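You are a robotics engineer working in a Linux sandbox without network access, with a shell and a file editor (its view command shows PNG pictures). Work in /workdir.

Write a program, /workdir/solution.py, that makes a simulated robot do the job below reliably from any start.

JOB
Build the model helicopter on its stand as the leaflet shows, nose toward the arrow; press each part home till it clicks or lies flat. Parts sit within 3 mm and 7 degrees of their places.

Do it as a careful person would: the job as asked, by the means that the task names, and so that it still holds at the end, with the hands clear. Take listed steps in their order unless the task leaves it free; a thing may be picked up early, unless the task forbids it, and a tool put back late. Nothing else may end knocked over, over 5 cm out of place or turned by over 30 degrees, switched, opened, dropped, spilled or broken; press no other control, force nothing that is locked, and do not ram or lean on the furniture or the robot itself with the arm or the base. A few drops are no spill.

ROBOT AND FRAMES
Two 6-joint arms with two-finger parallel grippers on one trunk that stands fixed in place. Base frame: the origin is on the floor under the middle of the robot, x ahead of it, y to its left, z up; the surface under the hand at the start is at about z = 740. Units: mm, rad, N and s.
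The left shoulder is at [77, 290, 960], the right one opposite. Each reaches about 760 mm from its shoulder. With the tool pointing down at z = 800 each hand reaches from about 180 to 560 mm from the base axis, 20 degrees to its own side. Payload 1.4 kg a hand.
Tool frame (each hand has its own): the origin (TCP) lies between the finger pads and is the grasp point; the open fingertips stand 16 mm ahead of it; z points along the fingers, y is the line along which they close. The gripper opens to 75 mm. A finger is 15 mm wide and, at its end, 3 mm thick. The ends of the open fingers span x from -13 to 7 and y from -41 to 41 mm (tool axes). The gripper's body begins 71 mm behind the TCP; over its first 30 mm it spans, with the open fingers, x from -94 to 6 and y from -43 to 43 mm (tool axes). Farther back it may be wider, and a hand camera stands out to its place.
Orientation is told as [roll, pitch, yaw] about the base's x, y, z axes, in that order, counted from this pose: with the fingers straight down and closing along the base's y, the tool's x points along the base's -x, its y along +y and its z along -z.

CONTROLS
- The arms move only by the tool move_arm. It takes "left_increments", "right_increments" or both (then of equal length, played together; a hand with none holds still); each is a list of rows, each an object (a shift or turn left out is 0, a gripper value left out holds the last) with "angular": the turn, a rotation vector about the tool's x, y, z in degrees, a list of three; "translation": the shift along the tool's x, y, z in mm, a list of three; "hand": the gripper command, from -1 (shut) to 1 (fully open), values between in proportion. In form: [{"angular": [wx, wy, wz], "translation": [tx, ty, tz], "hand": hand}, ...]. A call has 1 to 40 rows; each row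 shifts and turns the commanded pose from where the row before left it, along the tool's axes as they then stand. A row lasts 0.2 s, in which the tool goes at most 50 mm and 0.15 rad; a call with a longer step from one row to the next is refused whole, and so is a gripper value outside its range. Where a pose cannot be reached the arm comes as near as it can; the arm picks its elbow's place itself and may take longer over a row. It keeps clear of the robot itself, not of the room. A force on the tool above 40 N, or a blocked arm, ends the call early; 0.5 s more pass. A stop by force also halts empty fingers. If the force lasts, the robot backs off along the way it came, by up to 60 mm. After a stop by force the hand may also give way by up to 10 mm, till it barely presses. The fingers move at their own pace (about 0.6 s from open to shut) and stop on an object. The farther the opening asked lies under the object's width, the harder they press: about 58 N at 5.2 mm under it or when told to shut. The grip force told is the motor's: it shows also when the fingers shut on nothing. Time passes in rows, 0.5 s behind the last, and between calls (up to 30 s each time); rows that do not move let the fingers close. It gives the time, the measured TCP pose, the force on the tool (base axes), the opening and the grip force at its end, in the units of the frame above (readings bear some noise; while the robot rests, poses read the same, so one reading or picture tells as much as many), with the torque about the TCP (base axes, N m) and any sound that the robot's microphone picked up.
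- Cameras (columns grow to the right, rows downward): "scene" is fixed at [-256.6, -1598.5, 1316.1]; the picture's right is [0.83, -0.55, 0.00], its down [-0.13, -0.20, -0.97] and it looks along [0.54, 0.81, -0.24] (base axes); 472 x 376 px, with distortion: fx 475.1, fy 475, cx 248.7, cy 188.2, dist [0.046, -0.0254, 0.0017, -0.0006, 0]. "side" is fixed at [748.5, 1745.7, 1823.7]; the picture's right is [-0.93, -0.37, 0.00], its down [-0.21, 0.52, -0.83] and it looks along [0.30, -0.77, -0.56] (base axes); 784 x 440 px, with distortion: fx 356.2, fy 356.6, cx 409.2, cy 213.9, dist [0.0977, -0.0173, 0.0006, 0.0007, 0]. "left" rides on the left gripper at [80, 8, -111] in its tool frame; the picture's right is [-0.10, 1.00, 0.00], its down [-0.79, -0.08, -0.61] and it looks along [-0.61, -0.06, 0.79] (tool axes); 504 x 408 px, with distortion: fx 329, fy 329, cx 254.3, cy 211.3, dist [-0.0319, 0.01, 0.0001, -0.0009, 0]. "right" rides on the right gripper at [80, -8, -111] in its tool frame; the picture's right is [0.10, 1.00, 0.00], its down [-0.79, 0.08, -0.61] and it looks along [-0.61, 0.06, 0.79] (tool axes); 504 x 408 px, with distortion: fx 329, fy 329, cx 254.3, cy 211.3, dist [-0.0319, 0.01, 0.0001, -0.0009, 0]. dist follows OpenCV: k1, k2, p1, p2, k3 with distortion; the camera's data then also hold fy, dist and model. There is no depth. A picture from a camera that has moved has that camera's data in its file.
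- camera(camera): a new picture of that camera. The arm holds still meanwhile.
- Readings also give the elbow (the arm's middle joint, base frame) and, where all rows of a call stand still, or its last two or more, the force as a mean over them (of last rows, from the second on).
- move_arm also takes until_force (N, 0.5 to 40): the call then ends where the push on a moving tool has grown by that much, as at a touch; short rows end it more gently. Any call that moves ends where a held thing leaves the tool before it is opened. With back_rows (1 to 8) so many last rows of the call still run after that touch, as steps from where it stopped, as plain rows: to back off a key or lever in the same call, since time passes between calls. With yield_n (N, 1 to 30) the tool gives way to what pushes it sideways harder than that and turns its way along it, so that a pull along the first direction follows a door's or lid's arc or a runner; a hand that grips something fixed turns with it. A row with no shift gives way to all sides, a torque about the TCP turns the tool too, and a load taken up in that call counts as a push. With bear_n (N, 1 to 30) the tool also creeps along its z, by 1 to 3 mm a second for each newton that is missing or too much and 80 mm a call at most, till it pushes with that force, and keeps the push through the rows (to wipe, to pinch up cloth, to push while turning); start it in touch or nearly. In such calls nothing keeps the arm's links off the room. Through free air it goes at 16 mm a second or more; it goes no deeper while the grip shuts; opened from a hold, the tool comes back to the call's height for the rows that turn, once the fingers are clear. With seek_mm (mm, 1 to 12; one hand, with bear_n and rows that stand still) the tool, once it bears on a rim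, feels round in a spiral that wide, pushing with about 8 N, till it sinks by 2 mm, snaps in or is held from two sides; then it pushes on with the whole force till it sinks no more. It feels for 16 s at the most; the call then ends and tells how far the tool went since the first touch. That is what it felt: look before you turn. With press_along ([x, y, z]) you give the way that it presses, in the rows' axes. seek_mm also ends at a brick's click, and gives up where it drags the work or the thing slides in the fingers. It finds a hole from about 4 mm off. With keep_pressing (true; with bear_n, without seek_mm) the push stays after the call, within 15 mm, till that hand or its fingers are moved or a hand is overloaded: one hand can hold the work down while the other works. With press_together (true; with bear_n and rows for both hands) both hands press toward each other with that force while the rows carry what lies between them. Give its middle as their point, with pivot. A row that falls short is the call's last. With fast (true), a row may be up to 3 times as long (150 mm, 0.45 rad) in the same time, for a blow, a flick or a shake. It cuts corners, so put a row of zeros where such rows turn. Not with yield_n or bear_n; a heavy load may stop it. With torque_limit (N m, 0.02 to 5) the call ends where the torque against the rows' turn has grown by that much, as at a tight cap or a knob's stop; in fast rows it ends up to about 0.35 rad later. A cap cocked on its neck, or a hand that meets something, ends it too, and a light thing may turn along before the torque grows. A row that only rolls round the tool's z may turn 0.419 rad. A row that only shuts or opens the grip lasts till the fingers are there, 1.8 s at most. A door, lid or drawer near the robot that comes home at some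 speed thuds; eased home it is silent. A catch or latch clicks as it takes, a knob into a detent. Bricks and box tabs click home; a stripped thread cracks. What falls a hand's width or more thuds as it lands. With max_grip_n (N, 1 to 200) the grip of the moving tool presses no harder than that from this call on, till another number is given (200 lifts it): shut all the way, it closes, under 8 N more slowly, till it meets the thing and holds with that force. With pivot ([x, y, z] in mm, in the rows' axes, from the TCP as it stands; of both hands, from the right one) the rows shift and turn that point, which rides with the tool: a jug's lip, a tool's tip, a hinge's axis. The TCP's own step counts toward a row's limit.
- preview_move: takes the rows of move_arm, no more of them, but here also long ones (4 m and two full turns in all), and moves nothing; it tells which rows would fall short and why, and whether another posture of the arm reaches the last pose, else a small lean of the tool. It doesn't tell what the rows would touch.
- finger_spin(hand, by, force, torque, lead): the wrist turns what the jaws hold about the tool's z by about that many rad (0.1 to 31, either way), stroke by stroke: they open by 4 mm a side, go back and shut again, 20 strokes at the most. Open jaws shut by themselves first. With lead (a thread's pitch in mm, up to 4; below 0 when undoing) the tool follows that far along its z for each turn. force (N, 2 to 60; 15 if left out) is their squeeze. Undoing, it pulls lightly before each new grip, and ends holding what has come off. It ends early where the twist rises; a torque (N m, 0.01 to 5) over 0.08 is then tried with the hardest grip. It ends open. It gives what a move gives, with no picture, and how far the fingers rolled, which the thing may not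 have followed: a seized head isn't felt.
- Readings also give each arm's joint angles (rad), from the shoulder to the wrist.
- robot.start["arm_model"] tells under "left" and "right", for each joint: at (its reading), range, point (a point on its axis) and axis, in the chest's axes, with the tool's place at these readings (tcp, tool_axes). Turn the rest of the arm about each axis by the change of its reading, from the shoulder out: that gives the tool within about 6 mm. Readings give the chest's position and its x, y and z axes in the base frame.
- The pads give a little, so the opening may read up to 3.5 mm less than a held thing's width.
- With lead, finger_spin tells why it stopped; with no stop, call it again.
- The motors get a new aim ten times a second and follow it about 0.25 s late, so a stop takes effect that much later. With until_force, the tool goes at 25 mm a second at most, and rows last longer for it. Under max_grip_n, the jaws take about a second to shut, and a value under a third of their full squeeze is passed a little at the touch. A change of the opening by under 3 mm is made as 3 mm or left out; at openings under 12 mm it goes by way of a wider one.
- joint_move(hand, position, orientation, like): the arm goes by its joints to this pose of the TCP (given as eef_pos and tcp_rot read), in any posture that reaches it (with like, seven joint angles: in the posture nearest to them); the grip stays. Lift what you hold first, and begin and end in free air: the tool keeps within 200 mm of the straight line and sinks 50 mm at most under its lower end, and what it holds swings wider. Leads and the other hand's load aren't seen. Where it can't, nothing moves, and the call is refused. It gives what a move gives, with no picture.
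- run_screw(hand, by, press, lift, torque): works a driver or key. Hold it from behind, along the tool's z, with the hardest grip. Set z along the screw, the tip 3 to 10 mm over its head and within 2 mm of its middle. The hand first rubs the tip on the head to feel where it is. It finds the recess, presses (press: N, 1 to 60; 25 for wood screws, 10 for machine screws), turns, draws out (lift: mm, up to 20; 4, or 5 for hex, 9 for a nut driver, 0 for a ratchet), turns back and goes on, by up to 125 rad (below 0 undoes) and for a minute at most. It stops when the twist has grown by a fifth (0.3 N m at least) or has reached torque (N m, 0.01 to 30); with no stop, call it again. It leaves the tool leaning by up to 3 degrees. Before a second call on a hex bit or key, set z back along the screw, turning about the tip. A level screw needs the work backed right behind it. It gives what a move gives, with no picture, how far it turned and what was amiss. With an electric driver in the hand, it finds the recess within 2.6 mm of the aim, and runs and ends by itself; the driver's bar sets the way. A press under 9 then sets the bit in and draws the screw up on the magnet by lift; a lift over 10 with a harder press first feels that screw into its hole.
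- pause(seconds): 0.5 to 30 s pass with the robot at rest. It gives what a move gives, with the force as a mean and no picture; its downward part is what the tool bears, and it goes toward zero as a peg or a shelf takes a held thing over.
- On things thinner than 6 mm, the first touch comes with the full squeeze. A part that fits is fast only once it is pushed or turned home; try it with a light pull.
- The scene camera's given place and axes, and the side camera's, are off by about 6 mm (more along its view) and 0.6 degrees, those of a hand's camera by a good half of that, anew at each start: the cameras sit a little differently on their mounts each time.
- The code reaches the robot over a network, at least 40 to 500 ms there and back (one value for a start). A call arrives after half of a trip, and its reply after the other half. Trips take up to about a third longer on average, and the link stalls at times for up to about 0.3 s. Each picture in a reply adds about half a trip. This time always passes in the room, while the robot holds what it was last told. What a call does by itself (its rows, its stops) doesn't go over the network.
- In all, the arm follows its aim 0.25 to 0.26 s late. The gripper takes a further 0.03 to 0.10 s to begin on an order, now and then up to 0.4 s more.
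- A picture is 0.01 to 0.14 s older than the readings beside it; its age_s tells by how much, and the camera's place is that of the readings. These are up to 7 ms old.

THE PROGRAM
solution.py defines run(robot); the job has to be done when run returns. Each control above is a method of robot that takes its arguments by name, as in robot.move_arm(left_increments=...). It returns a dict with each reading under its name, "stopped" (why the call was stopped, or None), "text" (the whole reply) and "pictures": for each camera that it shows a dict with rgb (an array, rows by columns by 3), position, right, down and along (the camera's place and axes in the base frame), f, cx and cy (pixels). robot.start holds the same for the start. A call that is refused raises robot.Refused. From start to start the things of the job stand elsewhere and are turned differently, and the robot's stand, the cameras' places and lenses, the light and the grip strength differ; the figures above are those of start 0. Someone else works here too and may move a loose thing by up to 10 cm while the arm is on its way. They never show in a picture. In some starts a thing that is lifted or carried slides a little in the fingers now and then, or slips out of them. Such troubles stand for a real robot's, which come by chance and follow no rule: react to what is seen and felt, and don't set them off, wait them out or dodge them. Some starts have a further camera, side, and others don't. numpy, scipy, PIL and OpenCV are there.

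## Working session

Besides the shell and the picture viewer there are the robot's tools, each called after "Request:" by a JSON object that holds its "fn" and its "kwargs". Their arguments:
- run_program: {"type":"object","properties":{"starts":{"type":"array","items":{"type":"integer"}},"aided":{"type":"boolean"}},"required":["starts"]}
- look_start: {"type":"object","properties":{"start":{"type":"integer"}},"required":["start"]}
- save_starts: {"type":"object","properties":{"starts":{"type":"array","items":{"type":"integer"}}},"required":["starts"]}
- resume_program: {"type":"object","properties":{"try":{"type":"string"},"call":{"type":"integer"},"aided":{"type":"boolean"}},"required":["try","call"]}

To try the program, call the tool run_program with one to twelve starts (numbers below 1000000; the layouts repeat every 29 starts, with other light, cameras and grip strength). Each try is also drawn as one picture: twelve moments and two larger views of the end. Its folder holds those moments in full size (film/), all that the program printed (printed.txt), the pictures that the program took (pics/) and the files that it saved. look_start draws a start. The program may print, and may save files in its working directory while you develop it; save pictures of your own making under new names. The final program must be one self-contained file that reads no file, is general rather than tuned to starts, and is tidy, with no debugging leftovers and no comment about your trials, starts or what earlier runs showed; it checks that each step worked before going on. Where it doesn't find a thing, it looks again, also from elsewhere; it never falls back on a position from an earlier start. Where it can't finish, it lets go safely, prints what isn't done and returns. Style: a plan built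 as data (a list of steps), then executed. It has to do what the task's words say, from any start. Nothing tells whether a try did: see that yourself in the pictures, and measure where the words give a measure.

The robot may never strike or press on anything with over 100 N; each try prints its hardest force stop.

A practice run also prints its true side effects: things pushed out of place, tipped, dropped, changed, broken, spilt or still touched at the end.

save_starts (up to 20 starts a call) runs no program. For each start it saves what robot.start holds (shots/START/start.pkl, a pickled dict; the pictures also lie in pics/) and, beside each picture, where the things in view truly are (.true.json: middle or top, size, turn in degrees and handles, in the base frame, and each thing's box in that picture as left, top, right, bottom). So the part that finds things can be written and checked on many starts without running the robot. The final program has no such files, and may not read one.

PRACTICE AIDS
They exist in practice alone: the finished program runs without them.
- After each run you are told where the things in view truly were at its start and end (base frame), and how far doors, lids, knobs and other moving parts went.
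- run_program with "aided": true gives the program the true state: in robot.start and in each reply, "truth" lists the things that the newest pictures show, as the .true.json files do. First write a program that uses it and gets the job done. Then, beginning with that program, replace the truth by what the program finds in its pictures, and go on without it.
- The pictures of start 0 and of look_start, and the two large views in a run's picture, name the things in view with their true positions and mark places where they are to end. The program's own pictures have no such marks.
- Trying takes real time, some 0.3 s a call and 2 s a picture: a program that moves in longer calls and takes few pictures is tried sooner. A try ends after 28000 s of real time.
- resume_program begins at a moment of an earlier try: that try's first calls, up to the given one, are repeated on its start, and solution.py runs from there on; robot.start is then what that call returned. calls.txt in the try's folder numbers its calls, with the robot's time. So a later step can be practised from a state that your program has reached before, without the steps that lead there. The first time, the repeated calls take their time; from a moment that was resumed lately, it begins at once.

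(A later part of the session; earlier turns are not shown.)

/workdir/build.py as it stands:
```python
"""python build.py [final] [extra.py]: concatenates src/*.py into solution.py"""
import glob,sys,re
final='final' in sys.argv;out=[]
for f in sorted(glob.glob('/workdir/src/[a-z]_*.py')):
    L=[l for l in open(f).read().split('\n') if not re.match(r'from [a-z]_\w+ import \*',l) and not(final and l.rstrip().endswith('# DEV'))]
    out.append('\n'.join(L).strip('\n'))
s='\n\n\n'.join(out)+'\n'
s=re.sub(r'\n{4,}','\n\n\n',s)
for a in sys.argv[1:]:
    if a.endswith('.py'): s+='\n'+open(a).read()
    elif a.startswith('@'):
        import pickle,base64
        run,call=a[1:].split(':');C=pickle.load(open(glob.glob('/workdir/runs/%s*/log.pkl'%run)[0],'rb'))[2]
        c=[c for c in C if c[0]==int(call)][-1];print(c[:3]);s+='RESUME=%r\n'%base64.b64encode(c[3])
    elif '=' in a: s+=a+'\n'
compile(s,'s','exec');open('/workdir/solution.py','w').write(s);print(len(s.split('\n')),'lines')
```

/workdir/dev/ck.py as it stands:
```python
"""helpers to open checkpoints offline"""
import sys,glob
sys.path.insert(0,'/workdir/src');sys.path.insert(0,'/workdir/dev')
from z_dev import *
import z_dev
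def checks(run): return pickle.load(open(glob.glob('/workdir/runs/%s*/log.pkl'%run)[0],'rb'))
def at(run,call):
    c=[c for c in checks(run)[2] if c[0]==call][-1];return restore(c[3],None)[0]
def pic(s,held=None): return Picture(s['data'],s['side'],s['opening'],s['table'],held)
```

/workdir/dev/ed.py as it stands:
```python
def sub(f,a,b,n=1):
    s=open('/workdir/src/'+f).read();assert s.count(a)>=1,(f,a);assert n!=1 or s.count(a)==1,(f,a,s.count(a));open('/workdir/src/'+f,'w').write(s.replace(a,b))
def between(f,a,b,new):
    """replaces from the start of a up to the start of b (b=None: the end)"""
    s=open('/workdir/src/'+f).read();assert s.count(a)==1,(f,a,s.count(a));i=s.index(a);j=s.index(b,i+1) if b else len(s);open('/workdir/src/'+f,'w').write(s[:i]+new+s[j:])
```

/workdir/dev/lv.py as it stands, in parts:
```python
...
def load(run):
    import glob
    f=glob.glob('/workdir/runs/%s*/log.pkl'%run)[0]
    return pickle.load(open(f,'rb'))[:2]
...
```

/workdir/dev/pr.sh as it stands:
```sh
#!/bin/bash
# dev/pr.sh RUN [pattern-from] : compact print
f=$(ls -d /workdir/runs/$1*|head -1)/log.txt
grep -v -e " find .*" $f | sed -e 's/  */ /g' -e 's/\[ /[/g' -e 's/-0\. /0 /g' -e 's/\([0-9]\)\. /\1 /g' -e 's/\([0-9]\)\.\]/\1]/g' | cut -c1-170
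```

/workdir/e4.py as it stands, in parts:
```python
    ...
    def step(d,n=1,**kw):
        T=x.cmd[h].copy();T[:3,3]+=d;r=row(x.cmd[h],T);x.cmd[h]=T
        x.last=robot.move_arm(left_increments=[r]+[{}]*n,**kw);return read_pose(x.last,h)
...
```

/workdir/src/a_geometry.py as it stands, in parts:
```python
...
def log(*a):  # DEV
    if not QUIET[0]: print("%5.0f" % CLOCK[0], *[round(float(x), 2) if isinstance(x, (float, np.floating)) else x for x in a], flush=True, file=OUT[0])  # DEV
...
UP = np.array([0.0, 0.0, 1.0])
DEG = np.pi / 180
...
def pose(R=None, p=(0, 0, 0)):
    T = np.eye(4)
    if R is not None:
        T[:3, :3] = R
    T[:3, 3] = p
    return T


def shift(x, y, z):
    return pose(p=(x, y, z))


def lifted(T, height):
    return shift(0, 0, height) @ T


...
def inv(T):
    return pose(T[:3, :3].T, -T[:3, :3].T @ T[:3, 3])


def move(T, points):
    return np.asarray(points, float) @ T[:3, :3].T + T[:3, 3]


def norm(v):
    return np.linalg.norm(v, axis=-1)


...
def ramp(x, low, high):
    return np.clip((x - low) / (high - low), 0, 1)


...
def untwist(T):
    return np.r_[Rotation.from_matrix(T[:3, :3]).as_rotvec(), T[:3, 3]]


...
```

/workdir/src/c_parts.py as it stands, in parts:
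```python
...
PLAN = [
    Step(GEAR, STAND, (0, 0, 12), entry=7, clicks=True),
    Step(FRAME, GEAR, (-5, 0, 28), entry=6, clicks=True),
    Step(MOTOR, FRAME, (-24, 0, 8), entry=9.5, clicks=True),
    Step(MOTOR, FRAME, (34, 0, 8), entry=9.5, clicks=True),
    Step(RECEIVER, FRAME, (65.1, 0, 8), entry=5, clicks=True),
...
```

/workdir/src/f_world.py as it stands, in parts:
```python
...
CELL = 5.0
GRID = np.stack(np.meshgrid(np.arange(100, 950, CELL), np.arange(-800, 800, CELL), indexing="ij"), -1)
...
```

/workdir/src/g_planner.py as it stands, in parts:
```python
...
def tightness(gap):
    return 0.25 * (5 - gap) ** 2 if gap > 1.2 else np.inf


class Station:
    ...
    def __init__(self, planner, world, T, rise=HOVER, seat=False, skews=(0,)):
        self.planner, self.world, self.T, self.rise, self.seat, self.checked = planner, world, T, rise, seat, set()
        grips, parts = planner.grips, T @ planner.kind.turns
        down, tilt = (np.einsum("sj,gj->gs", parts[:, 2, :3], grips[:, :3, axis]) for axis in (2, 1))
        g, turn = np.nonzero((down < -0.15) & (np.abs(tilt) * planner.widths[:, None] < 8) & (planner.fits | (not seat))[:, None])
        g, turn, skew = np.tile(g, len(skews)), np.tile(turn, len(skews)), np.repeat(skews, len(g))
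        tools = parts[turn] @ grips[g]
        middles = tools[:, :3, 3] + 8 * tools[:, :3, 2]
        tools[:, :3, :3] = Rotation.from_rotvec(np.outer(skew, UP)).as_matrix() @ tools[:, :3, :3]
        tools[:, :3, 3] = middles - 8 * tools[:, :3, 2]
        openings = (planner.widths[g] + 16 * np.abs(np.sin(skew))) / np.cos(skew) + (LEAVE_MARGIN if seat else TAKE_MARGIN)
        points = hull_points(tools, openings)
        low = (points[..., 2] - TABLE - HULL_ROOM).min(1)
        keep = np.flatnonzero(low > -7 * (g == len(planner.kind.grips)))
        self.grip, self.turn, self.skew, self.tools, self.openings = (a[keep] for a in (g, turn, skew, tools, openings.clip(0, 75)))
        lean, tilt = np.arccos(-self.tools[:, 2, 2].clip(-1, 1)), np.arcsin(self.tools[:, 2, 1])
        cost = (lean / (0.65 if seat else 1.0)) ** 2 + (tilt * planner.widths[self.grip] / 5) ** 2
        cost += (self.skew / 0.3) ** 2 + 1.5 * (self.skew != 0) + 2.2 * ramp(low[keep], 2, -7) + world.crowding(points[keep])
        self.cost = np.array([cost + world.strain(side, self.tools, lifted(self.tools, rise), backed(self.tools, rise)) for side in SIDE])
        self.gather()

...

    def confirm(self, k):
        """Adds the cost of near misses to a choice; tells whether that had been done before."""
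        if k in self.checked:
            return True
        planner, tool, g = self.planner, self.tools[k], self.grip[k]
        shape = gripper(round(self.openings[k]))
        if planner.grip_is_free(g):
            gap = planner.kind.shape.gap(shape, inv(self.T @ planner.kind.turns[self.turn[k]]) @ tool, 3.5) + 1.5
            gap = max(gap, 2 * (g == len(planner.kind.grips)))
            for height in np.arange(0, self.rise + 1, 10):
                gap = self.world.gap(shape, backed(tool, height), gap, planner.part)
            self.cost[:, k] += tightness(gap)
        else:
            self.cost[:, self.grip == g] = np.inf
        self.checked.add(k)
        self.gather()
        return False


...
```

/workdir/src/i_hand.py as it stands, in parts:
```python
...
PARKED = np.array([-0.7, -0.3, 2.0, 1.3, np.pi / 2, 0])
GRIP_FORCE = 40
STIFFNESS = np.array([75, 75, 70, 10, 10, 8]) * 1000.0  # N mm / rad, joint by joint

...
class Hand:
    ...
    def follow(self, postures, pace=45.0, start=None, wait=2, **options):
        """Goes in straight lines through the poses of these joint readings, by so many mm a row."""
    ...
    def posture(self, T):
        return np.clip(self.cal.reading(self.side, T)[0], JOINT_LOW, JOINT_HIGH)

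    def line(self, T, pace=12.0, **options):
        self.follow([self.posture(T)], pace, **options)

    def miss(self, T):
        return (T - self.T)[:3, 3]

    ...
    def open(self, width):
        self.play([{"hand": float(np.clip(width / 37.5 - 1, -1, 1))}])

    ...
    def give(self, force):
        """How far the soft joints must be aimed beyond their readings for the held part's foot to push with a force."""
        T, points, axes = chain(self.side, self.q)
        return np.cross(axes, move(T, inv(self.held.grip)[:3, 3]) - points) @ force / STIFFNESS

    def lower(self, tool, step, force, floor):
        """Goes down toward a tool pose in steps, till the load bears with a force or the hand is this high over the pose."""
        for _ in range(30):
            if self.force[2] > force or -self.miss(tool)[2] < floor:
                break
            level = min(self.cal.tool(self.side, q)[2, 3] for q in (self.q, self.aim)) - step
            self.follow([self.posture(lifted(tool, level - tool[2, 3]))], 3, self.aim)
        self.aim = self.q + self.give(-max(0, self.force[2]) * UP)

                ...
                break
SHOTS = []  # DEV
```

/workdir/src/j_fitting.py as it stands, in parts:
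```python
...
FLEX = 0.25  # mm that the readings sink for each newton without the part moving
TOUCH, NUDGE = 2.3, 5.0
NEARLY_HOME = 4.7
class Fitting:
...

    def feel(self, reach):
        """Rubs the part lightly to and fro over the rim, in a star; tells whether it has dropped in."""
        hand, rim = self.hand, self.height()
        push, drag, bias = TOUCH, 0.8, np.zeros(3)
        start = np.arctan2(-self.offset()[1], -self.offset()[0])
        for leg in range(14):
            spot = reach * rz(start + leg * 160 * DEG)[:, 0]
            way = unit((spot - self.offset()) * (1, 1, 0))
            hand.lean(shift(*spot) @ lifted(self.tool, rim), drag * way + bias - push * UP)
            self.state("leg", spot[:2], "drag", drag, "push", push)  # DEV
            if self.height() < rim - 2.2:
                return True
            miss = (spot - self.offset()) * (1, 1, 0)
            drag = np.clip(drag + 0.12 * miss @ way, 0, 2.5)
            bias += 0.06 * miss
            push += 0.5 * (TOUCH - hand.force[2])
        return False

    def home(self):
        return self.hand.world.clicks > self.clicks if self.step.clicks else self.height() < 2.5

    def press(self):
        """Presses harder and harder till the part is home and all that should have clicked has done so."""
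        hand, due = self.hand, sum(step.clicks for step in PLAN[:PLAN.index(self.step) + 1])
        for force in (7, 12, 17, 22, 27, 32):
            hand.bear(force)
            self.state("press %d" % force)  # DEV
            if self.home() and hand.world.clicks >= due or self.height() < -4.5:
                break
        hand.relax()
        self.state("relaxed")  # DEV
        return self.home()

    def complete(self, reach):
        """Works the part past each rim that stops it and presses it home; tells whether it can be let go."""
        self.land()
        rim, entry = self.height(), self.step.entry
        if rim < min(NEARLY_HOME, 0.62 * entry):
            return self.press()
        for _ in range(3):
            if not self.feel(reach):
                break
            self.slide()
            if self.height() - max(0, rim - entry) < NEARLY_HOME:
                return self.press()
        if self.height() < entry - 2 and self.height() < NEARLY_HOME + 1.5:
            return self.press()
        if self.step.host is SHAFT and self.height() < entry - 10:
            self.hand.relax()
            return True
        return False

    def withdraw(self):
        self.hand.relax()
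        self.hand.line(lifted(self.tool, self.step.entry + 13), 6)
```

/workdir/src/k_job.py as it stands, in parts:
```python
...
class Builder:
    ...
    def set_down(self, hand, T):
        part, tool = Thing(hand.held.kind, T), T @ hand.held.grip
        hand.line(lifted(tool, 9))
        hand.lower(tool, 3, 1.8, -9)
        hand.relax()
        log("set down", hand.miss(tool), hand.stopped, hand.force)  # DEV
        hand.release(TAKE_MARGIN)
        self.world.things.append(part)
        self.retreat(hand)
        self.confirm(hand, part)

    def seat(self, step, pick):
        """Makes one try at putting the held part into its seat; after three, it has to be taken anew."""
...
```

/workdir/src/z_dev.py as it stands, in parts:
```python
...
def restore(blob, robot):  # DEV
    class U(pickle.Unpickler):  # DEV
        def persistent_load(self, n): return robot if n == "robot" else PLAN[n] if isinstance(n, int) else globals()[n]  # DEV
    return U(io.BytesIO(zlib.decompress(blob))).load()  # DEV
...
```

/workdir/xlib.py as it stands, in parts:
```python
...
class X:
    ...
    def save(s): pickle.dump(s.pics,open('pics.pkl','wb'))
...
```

```bash
cd /workdir; cat > /tmp/e1.py <<'EOF'
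import sys; sys.path.insert(0,'dev')
from ed import *
between('i_hand.py','    def lower(self, tool, step, force, floor):','SHOTS = []','''    def lower(self, tool, floor, steer=True):
        """Goes down toward a tool pose in short steps, till the load bears or the hand is this high over the pose."""
        for _ in range(30):
            if self.force[2] > TOUCH or -self.miss(tool)[2] < floor:
                break
            if steer and self.force[2] < 1:
                self.aim = self.q
            level = min(self.cal.tool(self.side, q)[2, 3] for q in (self.q, self.aim)) - 2.8
            self.follow([self.posture(lifted(tool, level - tool[2, 3]))], 3, self.aim)

    def lean(self, T, force, pace=4.0):
        """Aims at a tool pose and, beyond it, at a push with a force."""
        self.follow([self.posture(T) + self.give(force)], pace, self.aim)

    def bear(self, force):
        """Brings the downward push up to a force, and eases any push to the side."""
        self.follow([self.aim + self.give((self.force - force * UP) * (0.4, 0.4, 1))], 5.0, self.aim, 3)

    def relax(self):
        """Brings the arm's aim back to where the tool is, so that it no longer pushes."""
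        for _ in range(3):
            self.follow([self.q], 8.0, self.aim)
            if self.force[2] < 2.5:
                break
''')
sub('i_hand.py','GRIP_FORCE = 40\n','GRIP_FORCE, TOUCH = 40, 2.1\n')
between('j_fitting.py','TOUCH, NUDGE','    def feel','''NUDGE = 6.0
NEARLY_HOME = 4.7


class Fitting:
    """One try at putting the held part into its seat."""

    def __init__(self, hand, step, seat):
        self.hand, self.step, self.seat, self.tool = hand, step, seat, seat @ hand.held.grip
        self.clicks = hand.world.clicks

    def offset(self):
        return (self.hand.T @ inv(self.hand.held.grip) - self.seat)[:3, 3]

    def height(self):
        return self.offset()[2] + FLEX * max(0, self.hand.force[2])

    def astray(self):
        """Whether the part is so far off its line that it must have slipped off the rim."""
        return norm(self.offset()[:2]) > 7.5

    def state(self, tag, *a):  # DEV
        x = untwist(inv(self.seat) @ self.hand.T @ inv(self.hand.held.grip))  # DEV
        log(tag, x[:3] / DEG, self.offset(), "h", self.height(), "F", self.hand.force, *a)  # DEV

    def land(self):
        """Lowers the part till it touches, or till it is past the rim and then as far as it slides."""
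        hand, entry = self.hand, self.step.entry
        for height in (8, 5):
            if hand.force[2] < TOUCH:
                hand.line(lifted(self.tool, entry + height), 3)
        hand.lower(self.tool, max(entry - 5, 0))
        self.state("land")  # DEV
        if self.height() < entry - 4.5:
            self.slide()

    def slide(self):
        """Slides the part down as far as it goes under a light push."""
        hand = self.hand
        tool = shift(*self.offset()[:2] / 2, 0) @ self.tool
        for _ in range(8):
            hand.lower(tool, -3, steer=False)
            before = self.height()
            self.state("low")  # DEV
            if before < 2 or self.astray():
                break
            hand.lean(hand.T, -NUDGE * UP)
            if self.height() > before - 1.5:
                break
        self.state("slide")  # DEV

''')
between('j_fitting.py','    def home(self):','    def withdraw','''    def home(self):
        if self.step.clicks:
            return self.hand.world.clicks > self.clicks
        return -4.5 < self.height() < 2.8 and self.hand.force[2] > 3.5 and not self.astray()

    def press(self):
        """Presses harder and harder till the part is home and all that should have clicked has done so."""
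        hand, due = self.hand, sum(step.clicks for step in PLAN[:PLAN.index(self.step) + 1])
        hand.lean(hand.T, -NUDGE * UP)
        for force in (8, 13, 18, 23, 28, 32):
            hand.bear(force)
            self.state("press %d" % force)  # DEV
            home = self.home()
            if home and hand.world.clicks >= due or self.height() < -4.5:
                break
        hand.relax()
        self.state("relaxed")  # DEV
        return home

    def complete(self, reach):
        """Works the part past each rim that stops it and presses it home; tells whether it is there."""
        self.land()
        rim, entry = self.height(), self.step.entry
        if rim < min(NEARLY_HOME, 0.62 * entry):
            return self.press()
        for _ in range(3):
            if not self.feel(reach) or self.astray():
                break
            self.slide()
            if self.height() - max(0, rim - entry) < NEARLY_HOME:
                return self.press()
        return self.height() < min(entry - 2, NEARLY_HOME + 1.5) and self.press()

''')
sub('j_fitting.py','''            if self.height() < rim - 2.2:
                return True
''','''            if self.height() < rim - 2.2:
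                return True
            if self.astray():
                break
''')
sub('k_job.py','hand.lower(tool, 3, 1.8, -9)','hand.lower(tool, -9)')
sub('g_planner.py','''        cost += (self.skew / 0.3)''','''        cost += seat * 6 * ramp(-self.tools[:, 2, 0], 0.26, 0.67)
        cost += (self.skew / 0.3)''')
sub('g_planner.py','''            self.cost[:, k] += tightness(gap)
''','''            self.cost[:, k] += tightness(gap) + (0 if self.seat else self.overhang(shape, tool))
''')
sub('g_planner.py','''    def confirm(self, k):''','''    def overhang(self, shape, tool):
        """The cost of passing close by the model on the way down to a tool pose."""
        gap = 14
        for height, part in product(range(0, 181, 30), self.world.fitted[2:]):
            gap = part.kind.shape.gap(shape, inv(part.T) @ lifted(tool, height), gap) if gap > 0 else 0
        return 12 * ramp(gap, 14, 0) ** 2

    def confirm(self, k):''')
EOF
python /tmp/e1.py; python build.py @023_start5:958 STEPS=11; grep -n "leant" -B12 -A6 runs/023_start2/log.txt | cut -c1-260 | tail -30; ls runs/023_start2 runs/023_start2/film
```

```text
(958, 10, True)
2113 lines
193-  821 land [-0.3  0.2 -0.4] [ 0.9 -1.1 11.2] h 11.32 F [ 0.3 -0.2  0.6]
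194-  827 slide [-0.3 -0.4  0.1] [ 1.9  0.9 -0.1] h 1.0 F [-1.1  0.5  4.5]
195-  828 press 7 [-0.2 -0.7  0. ] [ 1.6  0.9 -0.5] h 1.39 F [-1.5  0.6  7.6]
196-  830 press 12 [-0.2 -0.7  0.2] [ 1.1  0.9 -1. ] h 1.81 F [-1.4  0.8 11.3]
197-  832    > heard: snap
198-  832 press 17 [-0.  -0.6  0. ] [ 0.2  1.5 -2.3] h 2.17 F [-1.  -1.  17.9]
199-  835 relaxed [-0.6 -0.9  0.2] [ 1.9  1.4 -0.6] h -0.62 F [-0.7  0.6 -0.6]
200-  839    model [-0.1 -0.1  0.6  1.7  0.9 -0.1] q 0.61 870
201-  839    locate canopy [-0.5  0.4 -0.7  0.5  0.3 -0.8] q 0.64 257
202-  839 RESULT canopy [-0.5  0.4 -0.7  0.5  0.3 -0.8] q 0.61 0.64
203-  839 CHECK 396
204-  839 == tail boom r+37/t34w5 r+55/t-55w5 r+29w15 r+29w15
205:  859    > the right forearm leant on something, up to 15 N
206-  859    > stopped in row 29 (right hand): the arm was blocked (forearm on something outside)
207-  859 TROUBLE the right hand met something on its way
208-  859 CHECK 399
209-  859 == tail boom r+37/t34w5 r+55/t-55w5 r+29w15 r+29w15
210-  877 down [-0.5  0.   0.5] None [ 1.2 -0.5 -0.2]
211-  878 shut [ 0.3 -0.2  1.7] width 4.6 5.3 [-0.3 -0.   0.1]
runs/023_start2:
calls.txt
film
film.png
log.pkl
log.txt
pics
printed.txt
solution.py

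runs/023_start2/film:
00_0s.png
01_48s.png
02_104s.png
03_183s.png
04_286s.png
05_402s.png
06_622s.png
07_863s.png
08_1065s.png
09_1259s.png
10_1549s.png
11_1792s.png
```

Request:
{"fn": "resume_program", "kwargs": {"try": "023_start5", "call": 958, "aided": true}}

```text
start 5: the program ran to its end; ended at 2149 s after 36 calls; force stops 0; side effects: none; picture: runs/024_start5/film.png
truly, at the start (base frame, mm): building stand middle [512.0, -97.0, 749.0], turned 105.0 degrees; flight battery middle [659.0, 330.0, 749.0], turned -68.0 degrees; swashplate middle [627.0, -9.0, 746.0], turned -63.0 degrees; lower rotor middle [677.0, 75.0, 747.0], turned -90.0 degrees; rotor spacer middle [393.0, -183.0, 749.0], turned -115.0 degrees; upper rotor middle [717.0, -217.0, 747.0], turned -84.0 degrees; landing gear middle [368.0, 144.0, 757.0], turned -105.0 degrees; helicopter frame middle [566.0, 188.0, 758.0], turned -76.0 degrees; motor middle [621.0, -111.0, 749.0], turned -63.0 degrees; motor middle [509.0, -264.0, 749.0], turned -87.0 degrees; main shaft middle [301.0, -251.0, 756.0], turned -131.0 degrees; receiver middle [626.0, -253.0, 749.0], turned -2.0 degrees; tail boom middle [529.0, -378.0, 765.0], turned -58.0 degrees; canopy middle [408.0, 286.0, 761.0], turned -43.0 degrees; flybar middle [365.0, -75.0, 749.0], turned 111.0 degrees; shaft block middle [622.0, -330.0, 755.0], turned -90.0 degrees
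truly, at the end (base frame, mm): building stand middle [509.0, -97.0, 749.0], turned 106.0 degrees; flight battery middle [529.0, -168.0, 798.0], turned -75.0 degrees; swashplate middle [509.0, -97.0, 838.0], turned -68.0 degrees; lower rotor middle [509.0, -97.0, 851.0], turned 169.0 degrees; rotor spacer middle [393.0, -183.0, 749.0], turned -115.0 degrees; upper rotor middle [657.0, -275.0, 747.0], turned -61.0 degrees; landing gear middle [509.0, -97.0, 769.0], turned -75.0 degrees; helicopter frame middle [510.0, -102.0, 798.0], turned 105.0 degrees; motor middle [516.0, -125.0, 806.0], turned 100.0 degrees; motor middle [501.0, -69.0, 806.0], turned 143.0 degrees; main shaft middle [509.0, -97.0, 846.0], turned -14.0 degrees; receiver middle [493.0, -39.0, 797.0], turned 104.0 degrees; tail boom middle [471.0, 44.0, 813.0], turned 105.0 degrees; canopy middle [533.0, -185.0, 810.0], turned 106.0 degrees; flybar middle [365.0, -75.0, 749.0], turned 111.0 degrees; dust cover middle [315.0, -800.0, 779.0], turned -90.0 degrees
Not done: fit the spacer; fit the upper rotor; fit the flybar
cpu 2, time 2149, calls 994, pictures 3
```

```bash
cd /workdir; dev/pr.sh 024; python - <<'EOF'
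from PIL import Image
a=Image.open('runs/023_start2/film/07_863s.png');print(a.size)
a.save('v/a.png')
EOF
```

```text
 2083 CHECK 958
 2083 == lower rotor r+19w16
 2091 held q 0.78 0.78 183 [-1 -0.5 0.4 0.4 -0.2 -0.5]
 2091 model [0.1 -0.2 0.1 1.3 -0.5 -0.4] q 0.62 744
 2091 locate main shaft [-0.1 0 0 0 0.3 -0.1] q 0.72 25
 2101 land [-0.1 0.2 0 ] [-0.8 0.2 46.8] h 46.84 F [0.8 0.2 -0.5]
 2129 low [0.4 -0.3 -0.1] [0.1 0.6 0.7] h 1.59 F [1.3 0.2 3.4]
 2129 slide [0.4 -0.3 -0.1] [0.1 0.6 0.7] h 1.59 F [1.3 0.2 3.4]
 2134 press 8 [0.2 -0.5 -0.3] [-1 -0.4 -0.2] h 1.68 F [-0.9 -0.4 7.7]
 2136 relaxed [0.6 -0.9 -0.4] [-0.3 0.5 1.3] h 1.58 F [2.1 0.7 1.1]
 2141 model [0 -0.2 0.1 0.3 -1.3 -0.3] q 0.6 1377
 2141 locate lower rotor [-0.1 -0.3 -0.3 1.1 -0.4 0.8] q 0.76 224
 2141 RESULT lower rotor [-0.1 -0.3 -0.3 1.1 -0.4 0.8] q 0.60 0.76
(640, 400)
```

View /workdir/v/a.png

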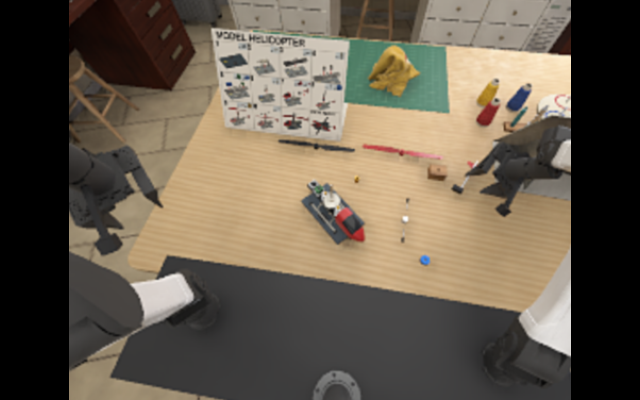

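```bash
cd /workdir; ls shots | tr '\n' ' '; ls shots/2 shots/2/pics; python - <<'EOF'
from PIL import Image
import glob
fs=[f for f in sorted(glob.glob('shots/2/pics/*.png')) if 'scene' in f or 'side' in f]
ims=[Image.open(f) for f in fs];ims=[i.resize((i.width*2,i.height*2),Image.LANCZOS) for i in ims]
W=max(i.width for i in ims);o=Image.new('RGB',(W,sum(i.height for i in ims)));y=0
for i in ims:o.paste(i,(0,y));y+=i.height
o.save('v/a.png');print(fs,o.size)
EOF
cat shots/2/pics/*scene.true.json | python -c "
import json,sys
d=json.load(sys.stdin)
for t in (d if isinstance(d,list) else d.get('things',d)): print(str(t)[:200])"
```

```text
0 1 10 11 12 13 14 15 16 17 18 19 2 20 21 22 23 24 25 26 27 28 29 3 30 31 32 33 34 35 36 37 38 39 4 5 6 7 8 9 shots/2:
pics
start.pkl

shots/2/pics:
000_left.json
000_left.png
000_left.true.json
000_right.json
000_right.png
000_right.true.json
000_scene.json
000_scene.png
000_scene.true.json
000_side.json
000_side.png
000_side.true.json
['shots/2/pics/000_scene.png', 'shots/2/pics/000_side.png'] (1568, 1632)
{'name': 'building stand', 'centre': [385.0, 79.0, 749.0], 'size': [180.0, 104.0, 19.0], 'yaw': 47.0, 'tilt': 0, 'foot_top_z': [740.0, 759.0], 'box': [219, 172, 279, 231]}
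{'name': 'flight battery', 'centre': [394.0, 509.0, 749.0], 'size': [46.0, 24.0, 18.0], 'yaw': -70.0, 'tilt': 0, 'foot_top_z': [740.0, 758.0], 'box': [112, 174, 129, 184]}
{'name': 'swashplate', 'centre': [280.0, -193.0, 746.0], 'size': [25.0, 25.0, 12.0], 'yaw': 14.0, 'tilt': 0, 'foot_top_z': [740.0, 752.0], 'box': [330, 240, 340, 249]}
{'name': 'lower rotor', 'centre': [627.0, 175.0, 747.0], 'size': [268.0, 26.0, 14.0], 'yaw': -90.0, 'tilt': 0, 'foot_top_z': [740.0, 754.0], 'box': [231, 134, 269, 143]}
{'name': 'rotor spacer', 'centre': [511.0, 20.0, 749.0], 'size': [15.0, 15.0, 18.0], 'yaw': -97.0, 'tilt': 0, 'foot_top_z': [740.0, 758.0], 'box': [269, 166, 273, 172]}
{'name': 'upper rotor', 'centre': [644.0, -117.0, 747.0], 'size': [268.0, 26.0, 14.0], 'yaw': -92.0, 'tilt': 0, 'foot_top_z': [740.0, 754.0], 'box': [276, 136, 314, 147]}
{'name': 'landing gear', 'centre': [314.0, 279.0, 757.0], 'size': [111.0, 74.0, 34.0], 'yaw': -175.0, 'tilt': 0, 'foot_top_z': [740.0, 774.0], 'box': [165, 195, 195, 229]}
{'name': 'helicopter frame', 'centre': [549.0, 238.0, 758.0], 'size': [214.0, 47.0, 36.0], 'yaw': -100.0, 'tilt': 0, 'foot_top_z': [740.0, 776.0], 'box': [200, 150, 240, 165]}
{'name': 'motor', 'centre': [458.0, -68.0, 749.0], 'size': [19.0, 19.0, 35.0], 'yaw': -64.0, 'tilt': 90, 'foot_top_z': [740.0, 759.0], 'box': [289, 182, 301, 189]}
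{'name': 'motor', 'centre': [588.0, -37.0, 749.0], 'size': [19.0, 19.0, 35.0], 'yaw': 139.0, 'tilt': 90, 'foot_top_z': [740.0, 759.0], 'box': [284, 147, 294, 156]}
{'name': 'main shaft', 'centre': [533.0, -238.0, 756.0], 'size': [48.0, 48.0, 107.0], 'yaw': -3.0, 'tilt': 105, 'foot_top_z': [714.0, 798.0]}
{'name': 'receiver', 'centre': [314.0, -302.0, 749.0], 'size': [16.0, 22.0, 18.0], 'yaw': 97.0, 'tilt': 0, 'foot_top_z': [740.0, 758.0], 'box': [369, 234, 378, 244]}
{'name': 'tail boom', 'centre': [569.0, -326.0, 757.0], 'size': [130.0, 40.0, 50.0], 'yaw': -26.0, 'tilt': 90, 'foot_top_z': [728.0, 786.0], 'box': [374, 151, 391, 167]}
{'name': 'canopy', 'centre': [569.0, 514.0, 761.0], 'size': [93.0, 47.0, 43.0], 'yaw': 110.0, 'tilt': 0, 'foot_top_z': [740.0, 783.0], 'box': [120, 130, 152, 147]}
{'name': 'flybar', 'centre': [391.0, -136.0, 749.0], 'size': [144.0, 16.0, 18.0], 'yaw': -5.0, 'tilt': 0, 'foot_top_z': [740.0, 758.0], 'box': [312, 189, 320, 228]}
{'name': 'shaft block', 'centre': [572.0, -230.0, 755.0], 'size': [50.0, 40.0, 30.0], 'yaw': -90.0, 'tilt': 0, 'foot_top_z': [740.0, 770.0]}
```

View /workdir/v/a.png

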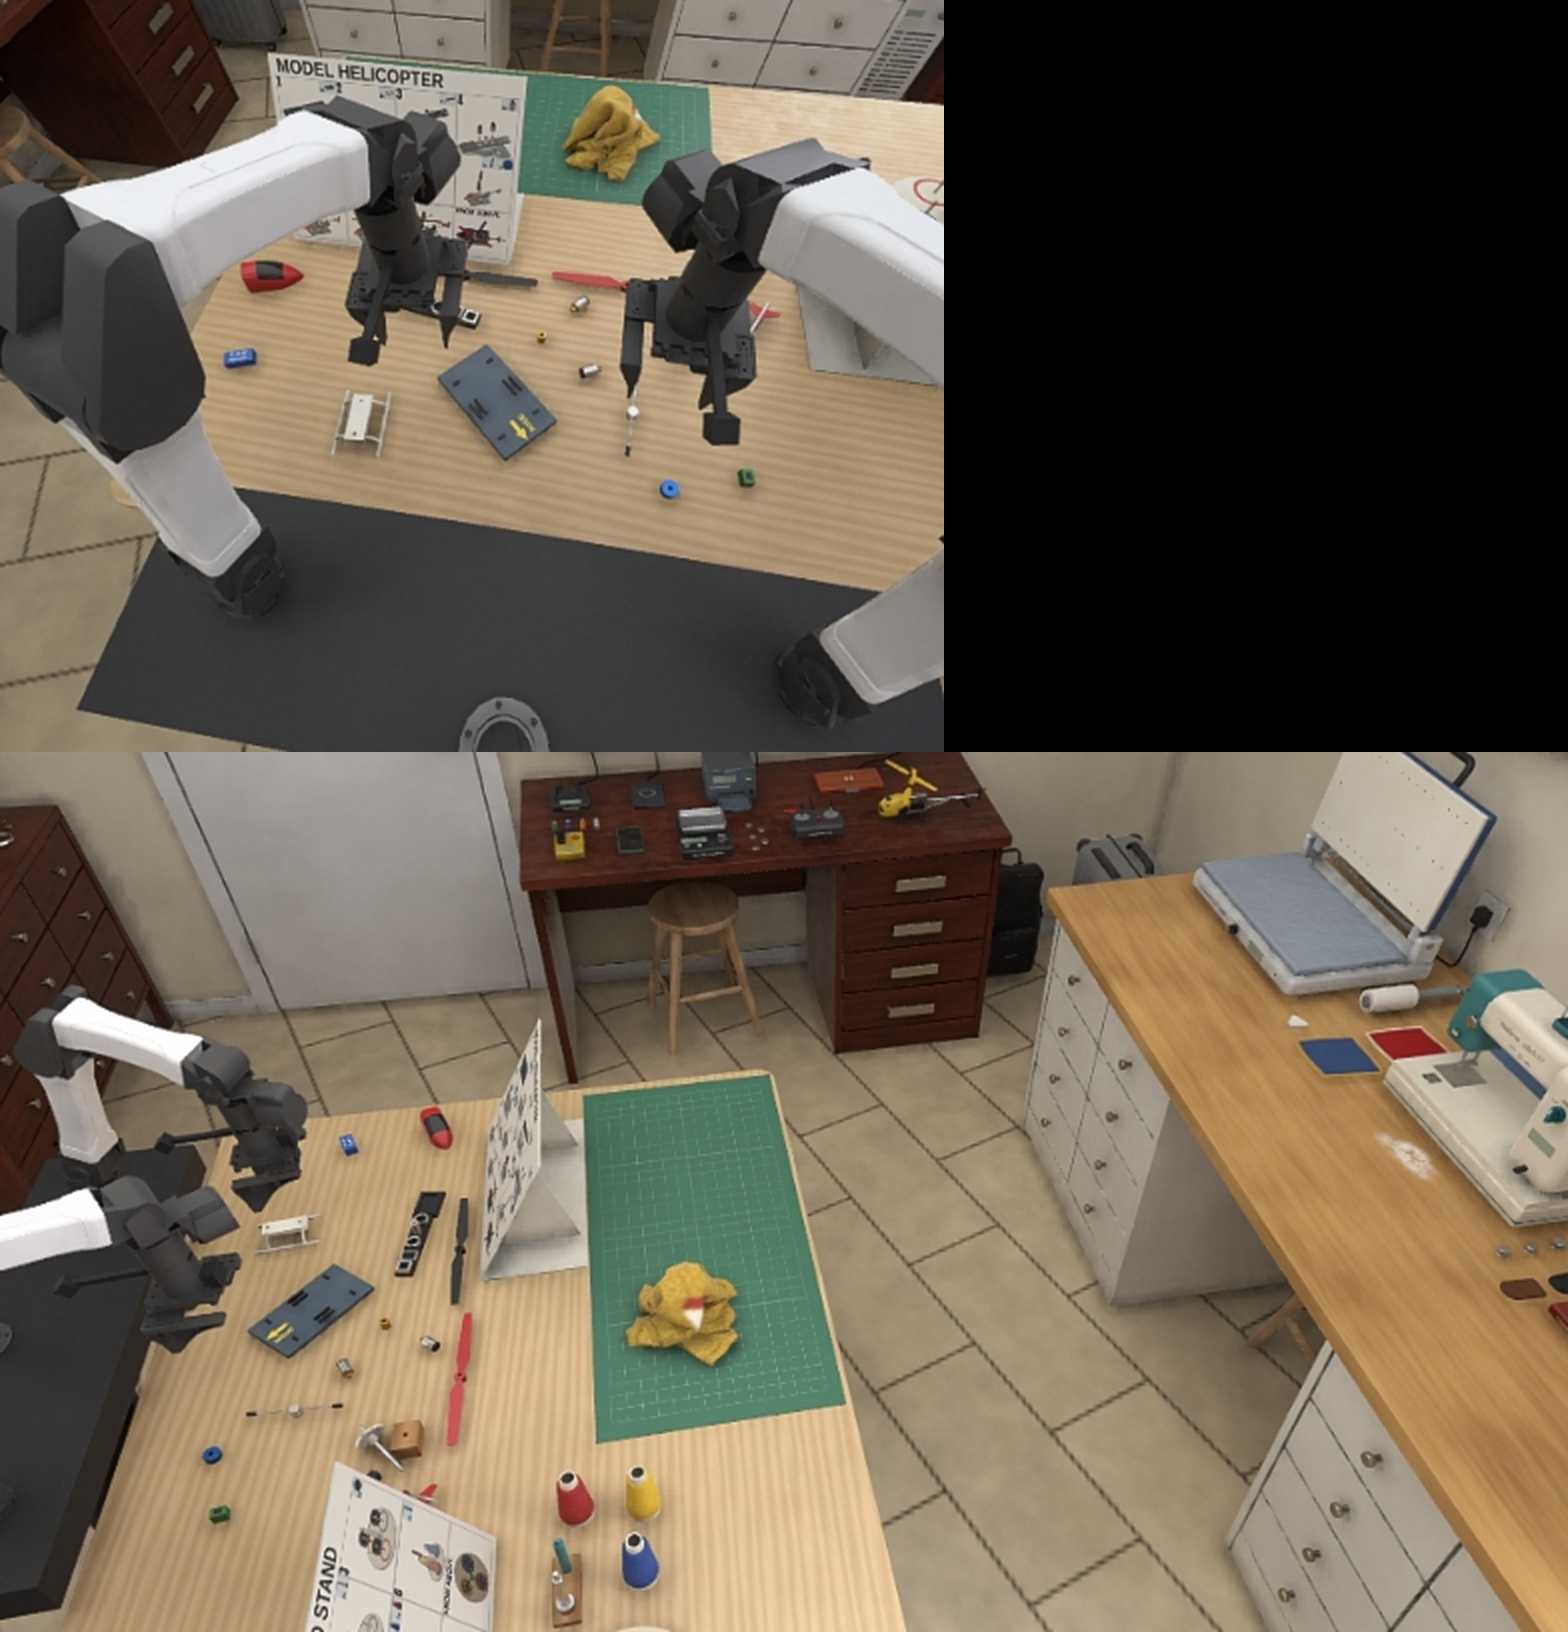

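```bash
cd /workdir; cat > dev/gm.py <<'EOF'
"""python dev/gm.py RUN...: ground maps"""
import sys
sys.path.insert(0,'/workdir/dev')
from ck import *
ims=[]
for run in sys.argv[1:]:
    C=checks(run)[2];b=restore(C[0][3],None)[0];w=b.world
    im=np.dstack([np.where(w.room>0,200,60)]*3).astype(np.uint8);im=cv2.resize(im,None,fx=2,fy=2,interpolation=0)
    for t in w.things:
        c=((move(t.T,t.kind.shape.vertices)[:,:2]-GRID[0,0])/CELL*2).astype(np.int32)[:,::-1].copy();cv2.polylines(im,[cv2.convexHull(c)],True,(0,0,255))
    for x in range(200,900,200): im[int((x-100)/2.5),::4]=(255,0,0)
    for y in range(-600,800,200): im[::4,int((y+800)/2.5)]=(255,0,0)
    im=im[::-1,::-1].copy();cv2.putText(im,run,(5,15),0,.5,(0,255,0));ims.append(im)
if len(ims)%2: ims.append(0*ims[0])
cv2.imwrite('/workdir/v/a.png',np.vstack([np.hstack(ims[i:i+2]) for i in range(0,len(ims),2)]))
EOF
python dev/gm.py 023_start0 023_start2 023_start3 023_start5 023_start6 022_start1; sed -n '398,400p' runs/023_start2/calls.txt | cut -c1-300
```

```text
398 851.5 s move_arm
399 858.6 s move_arm
400 862.6 s move_arm
```

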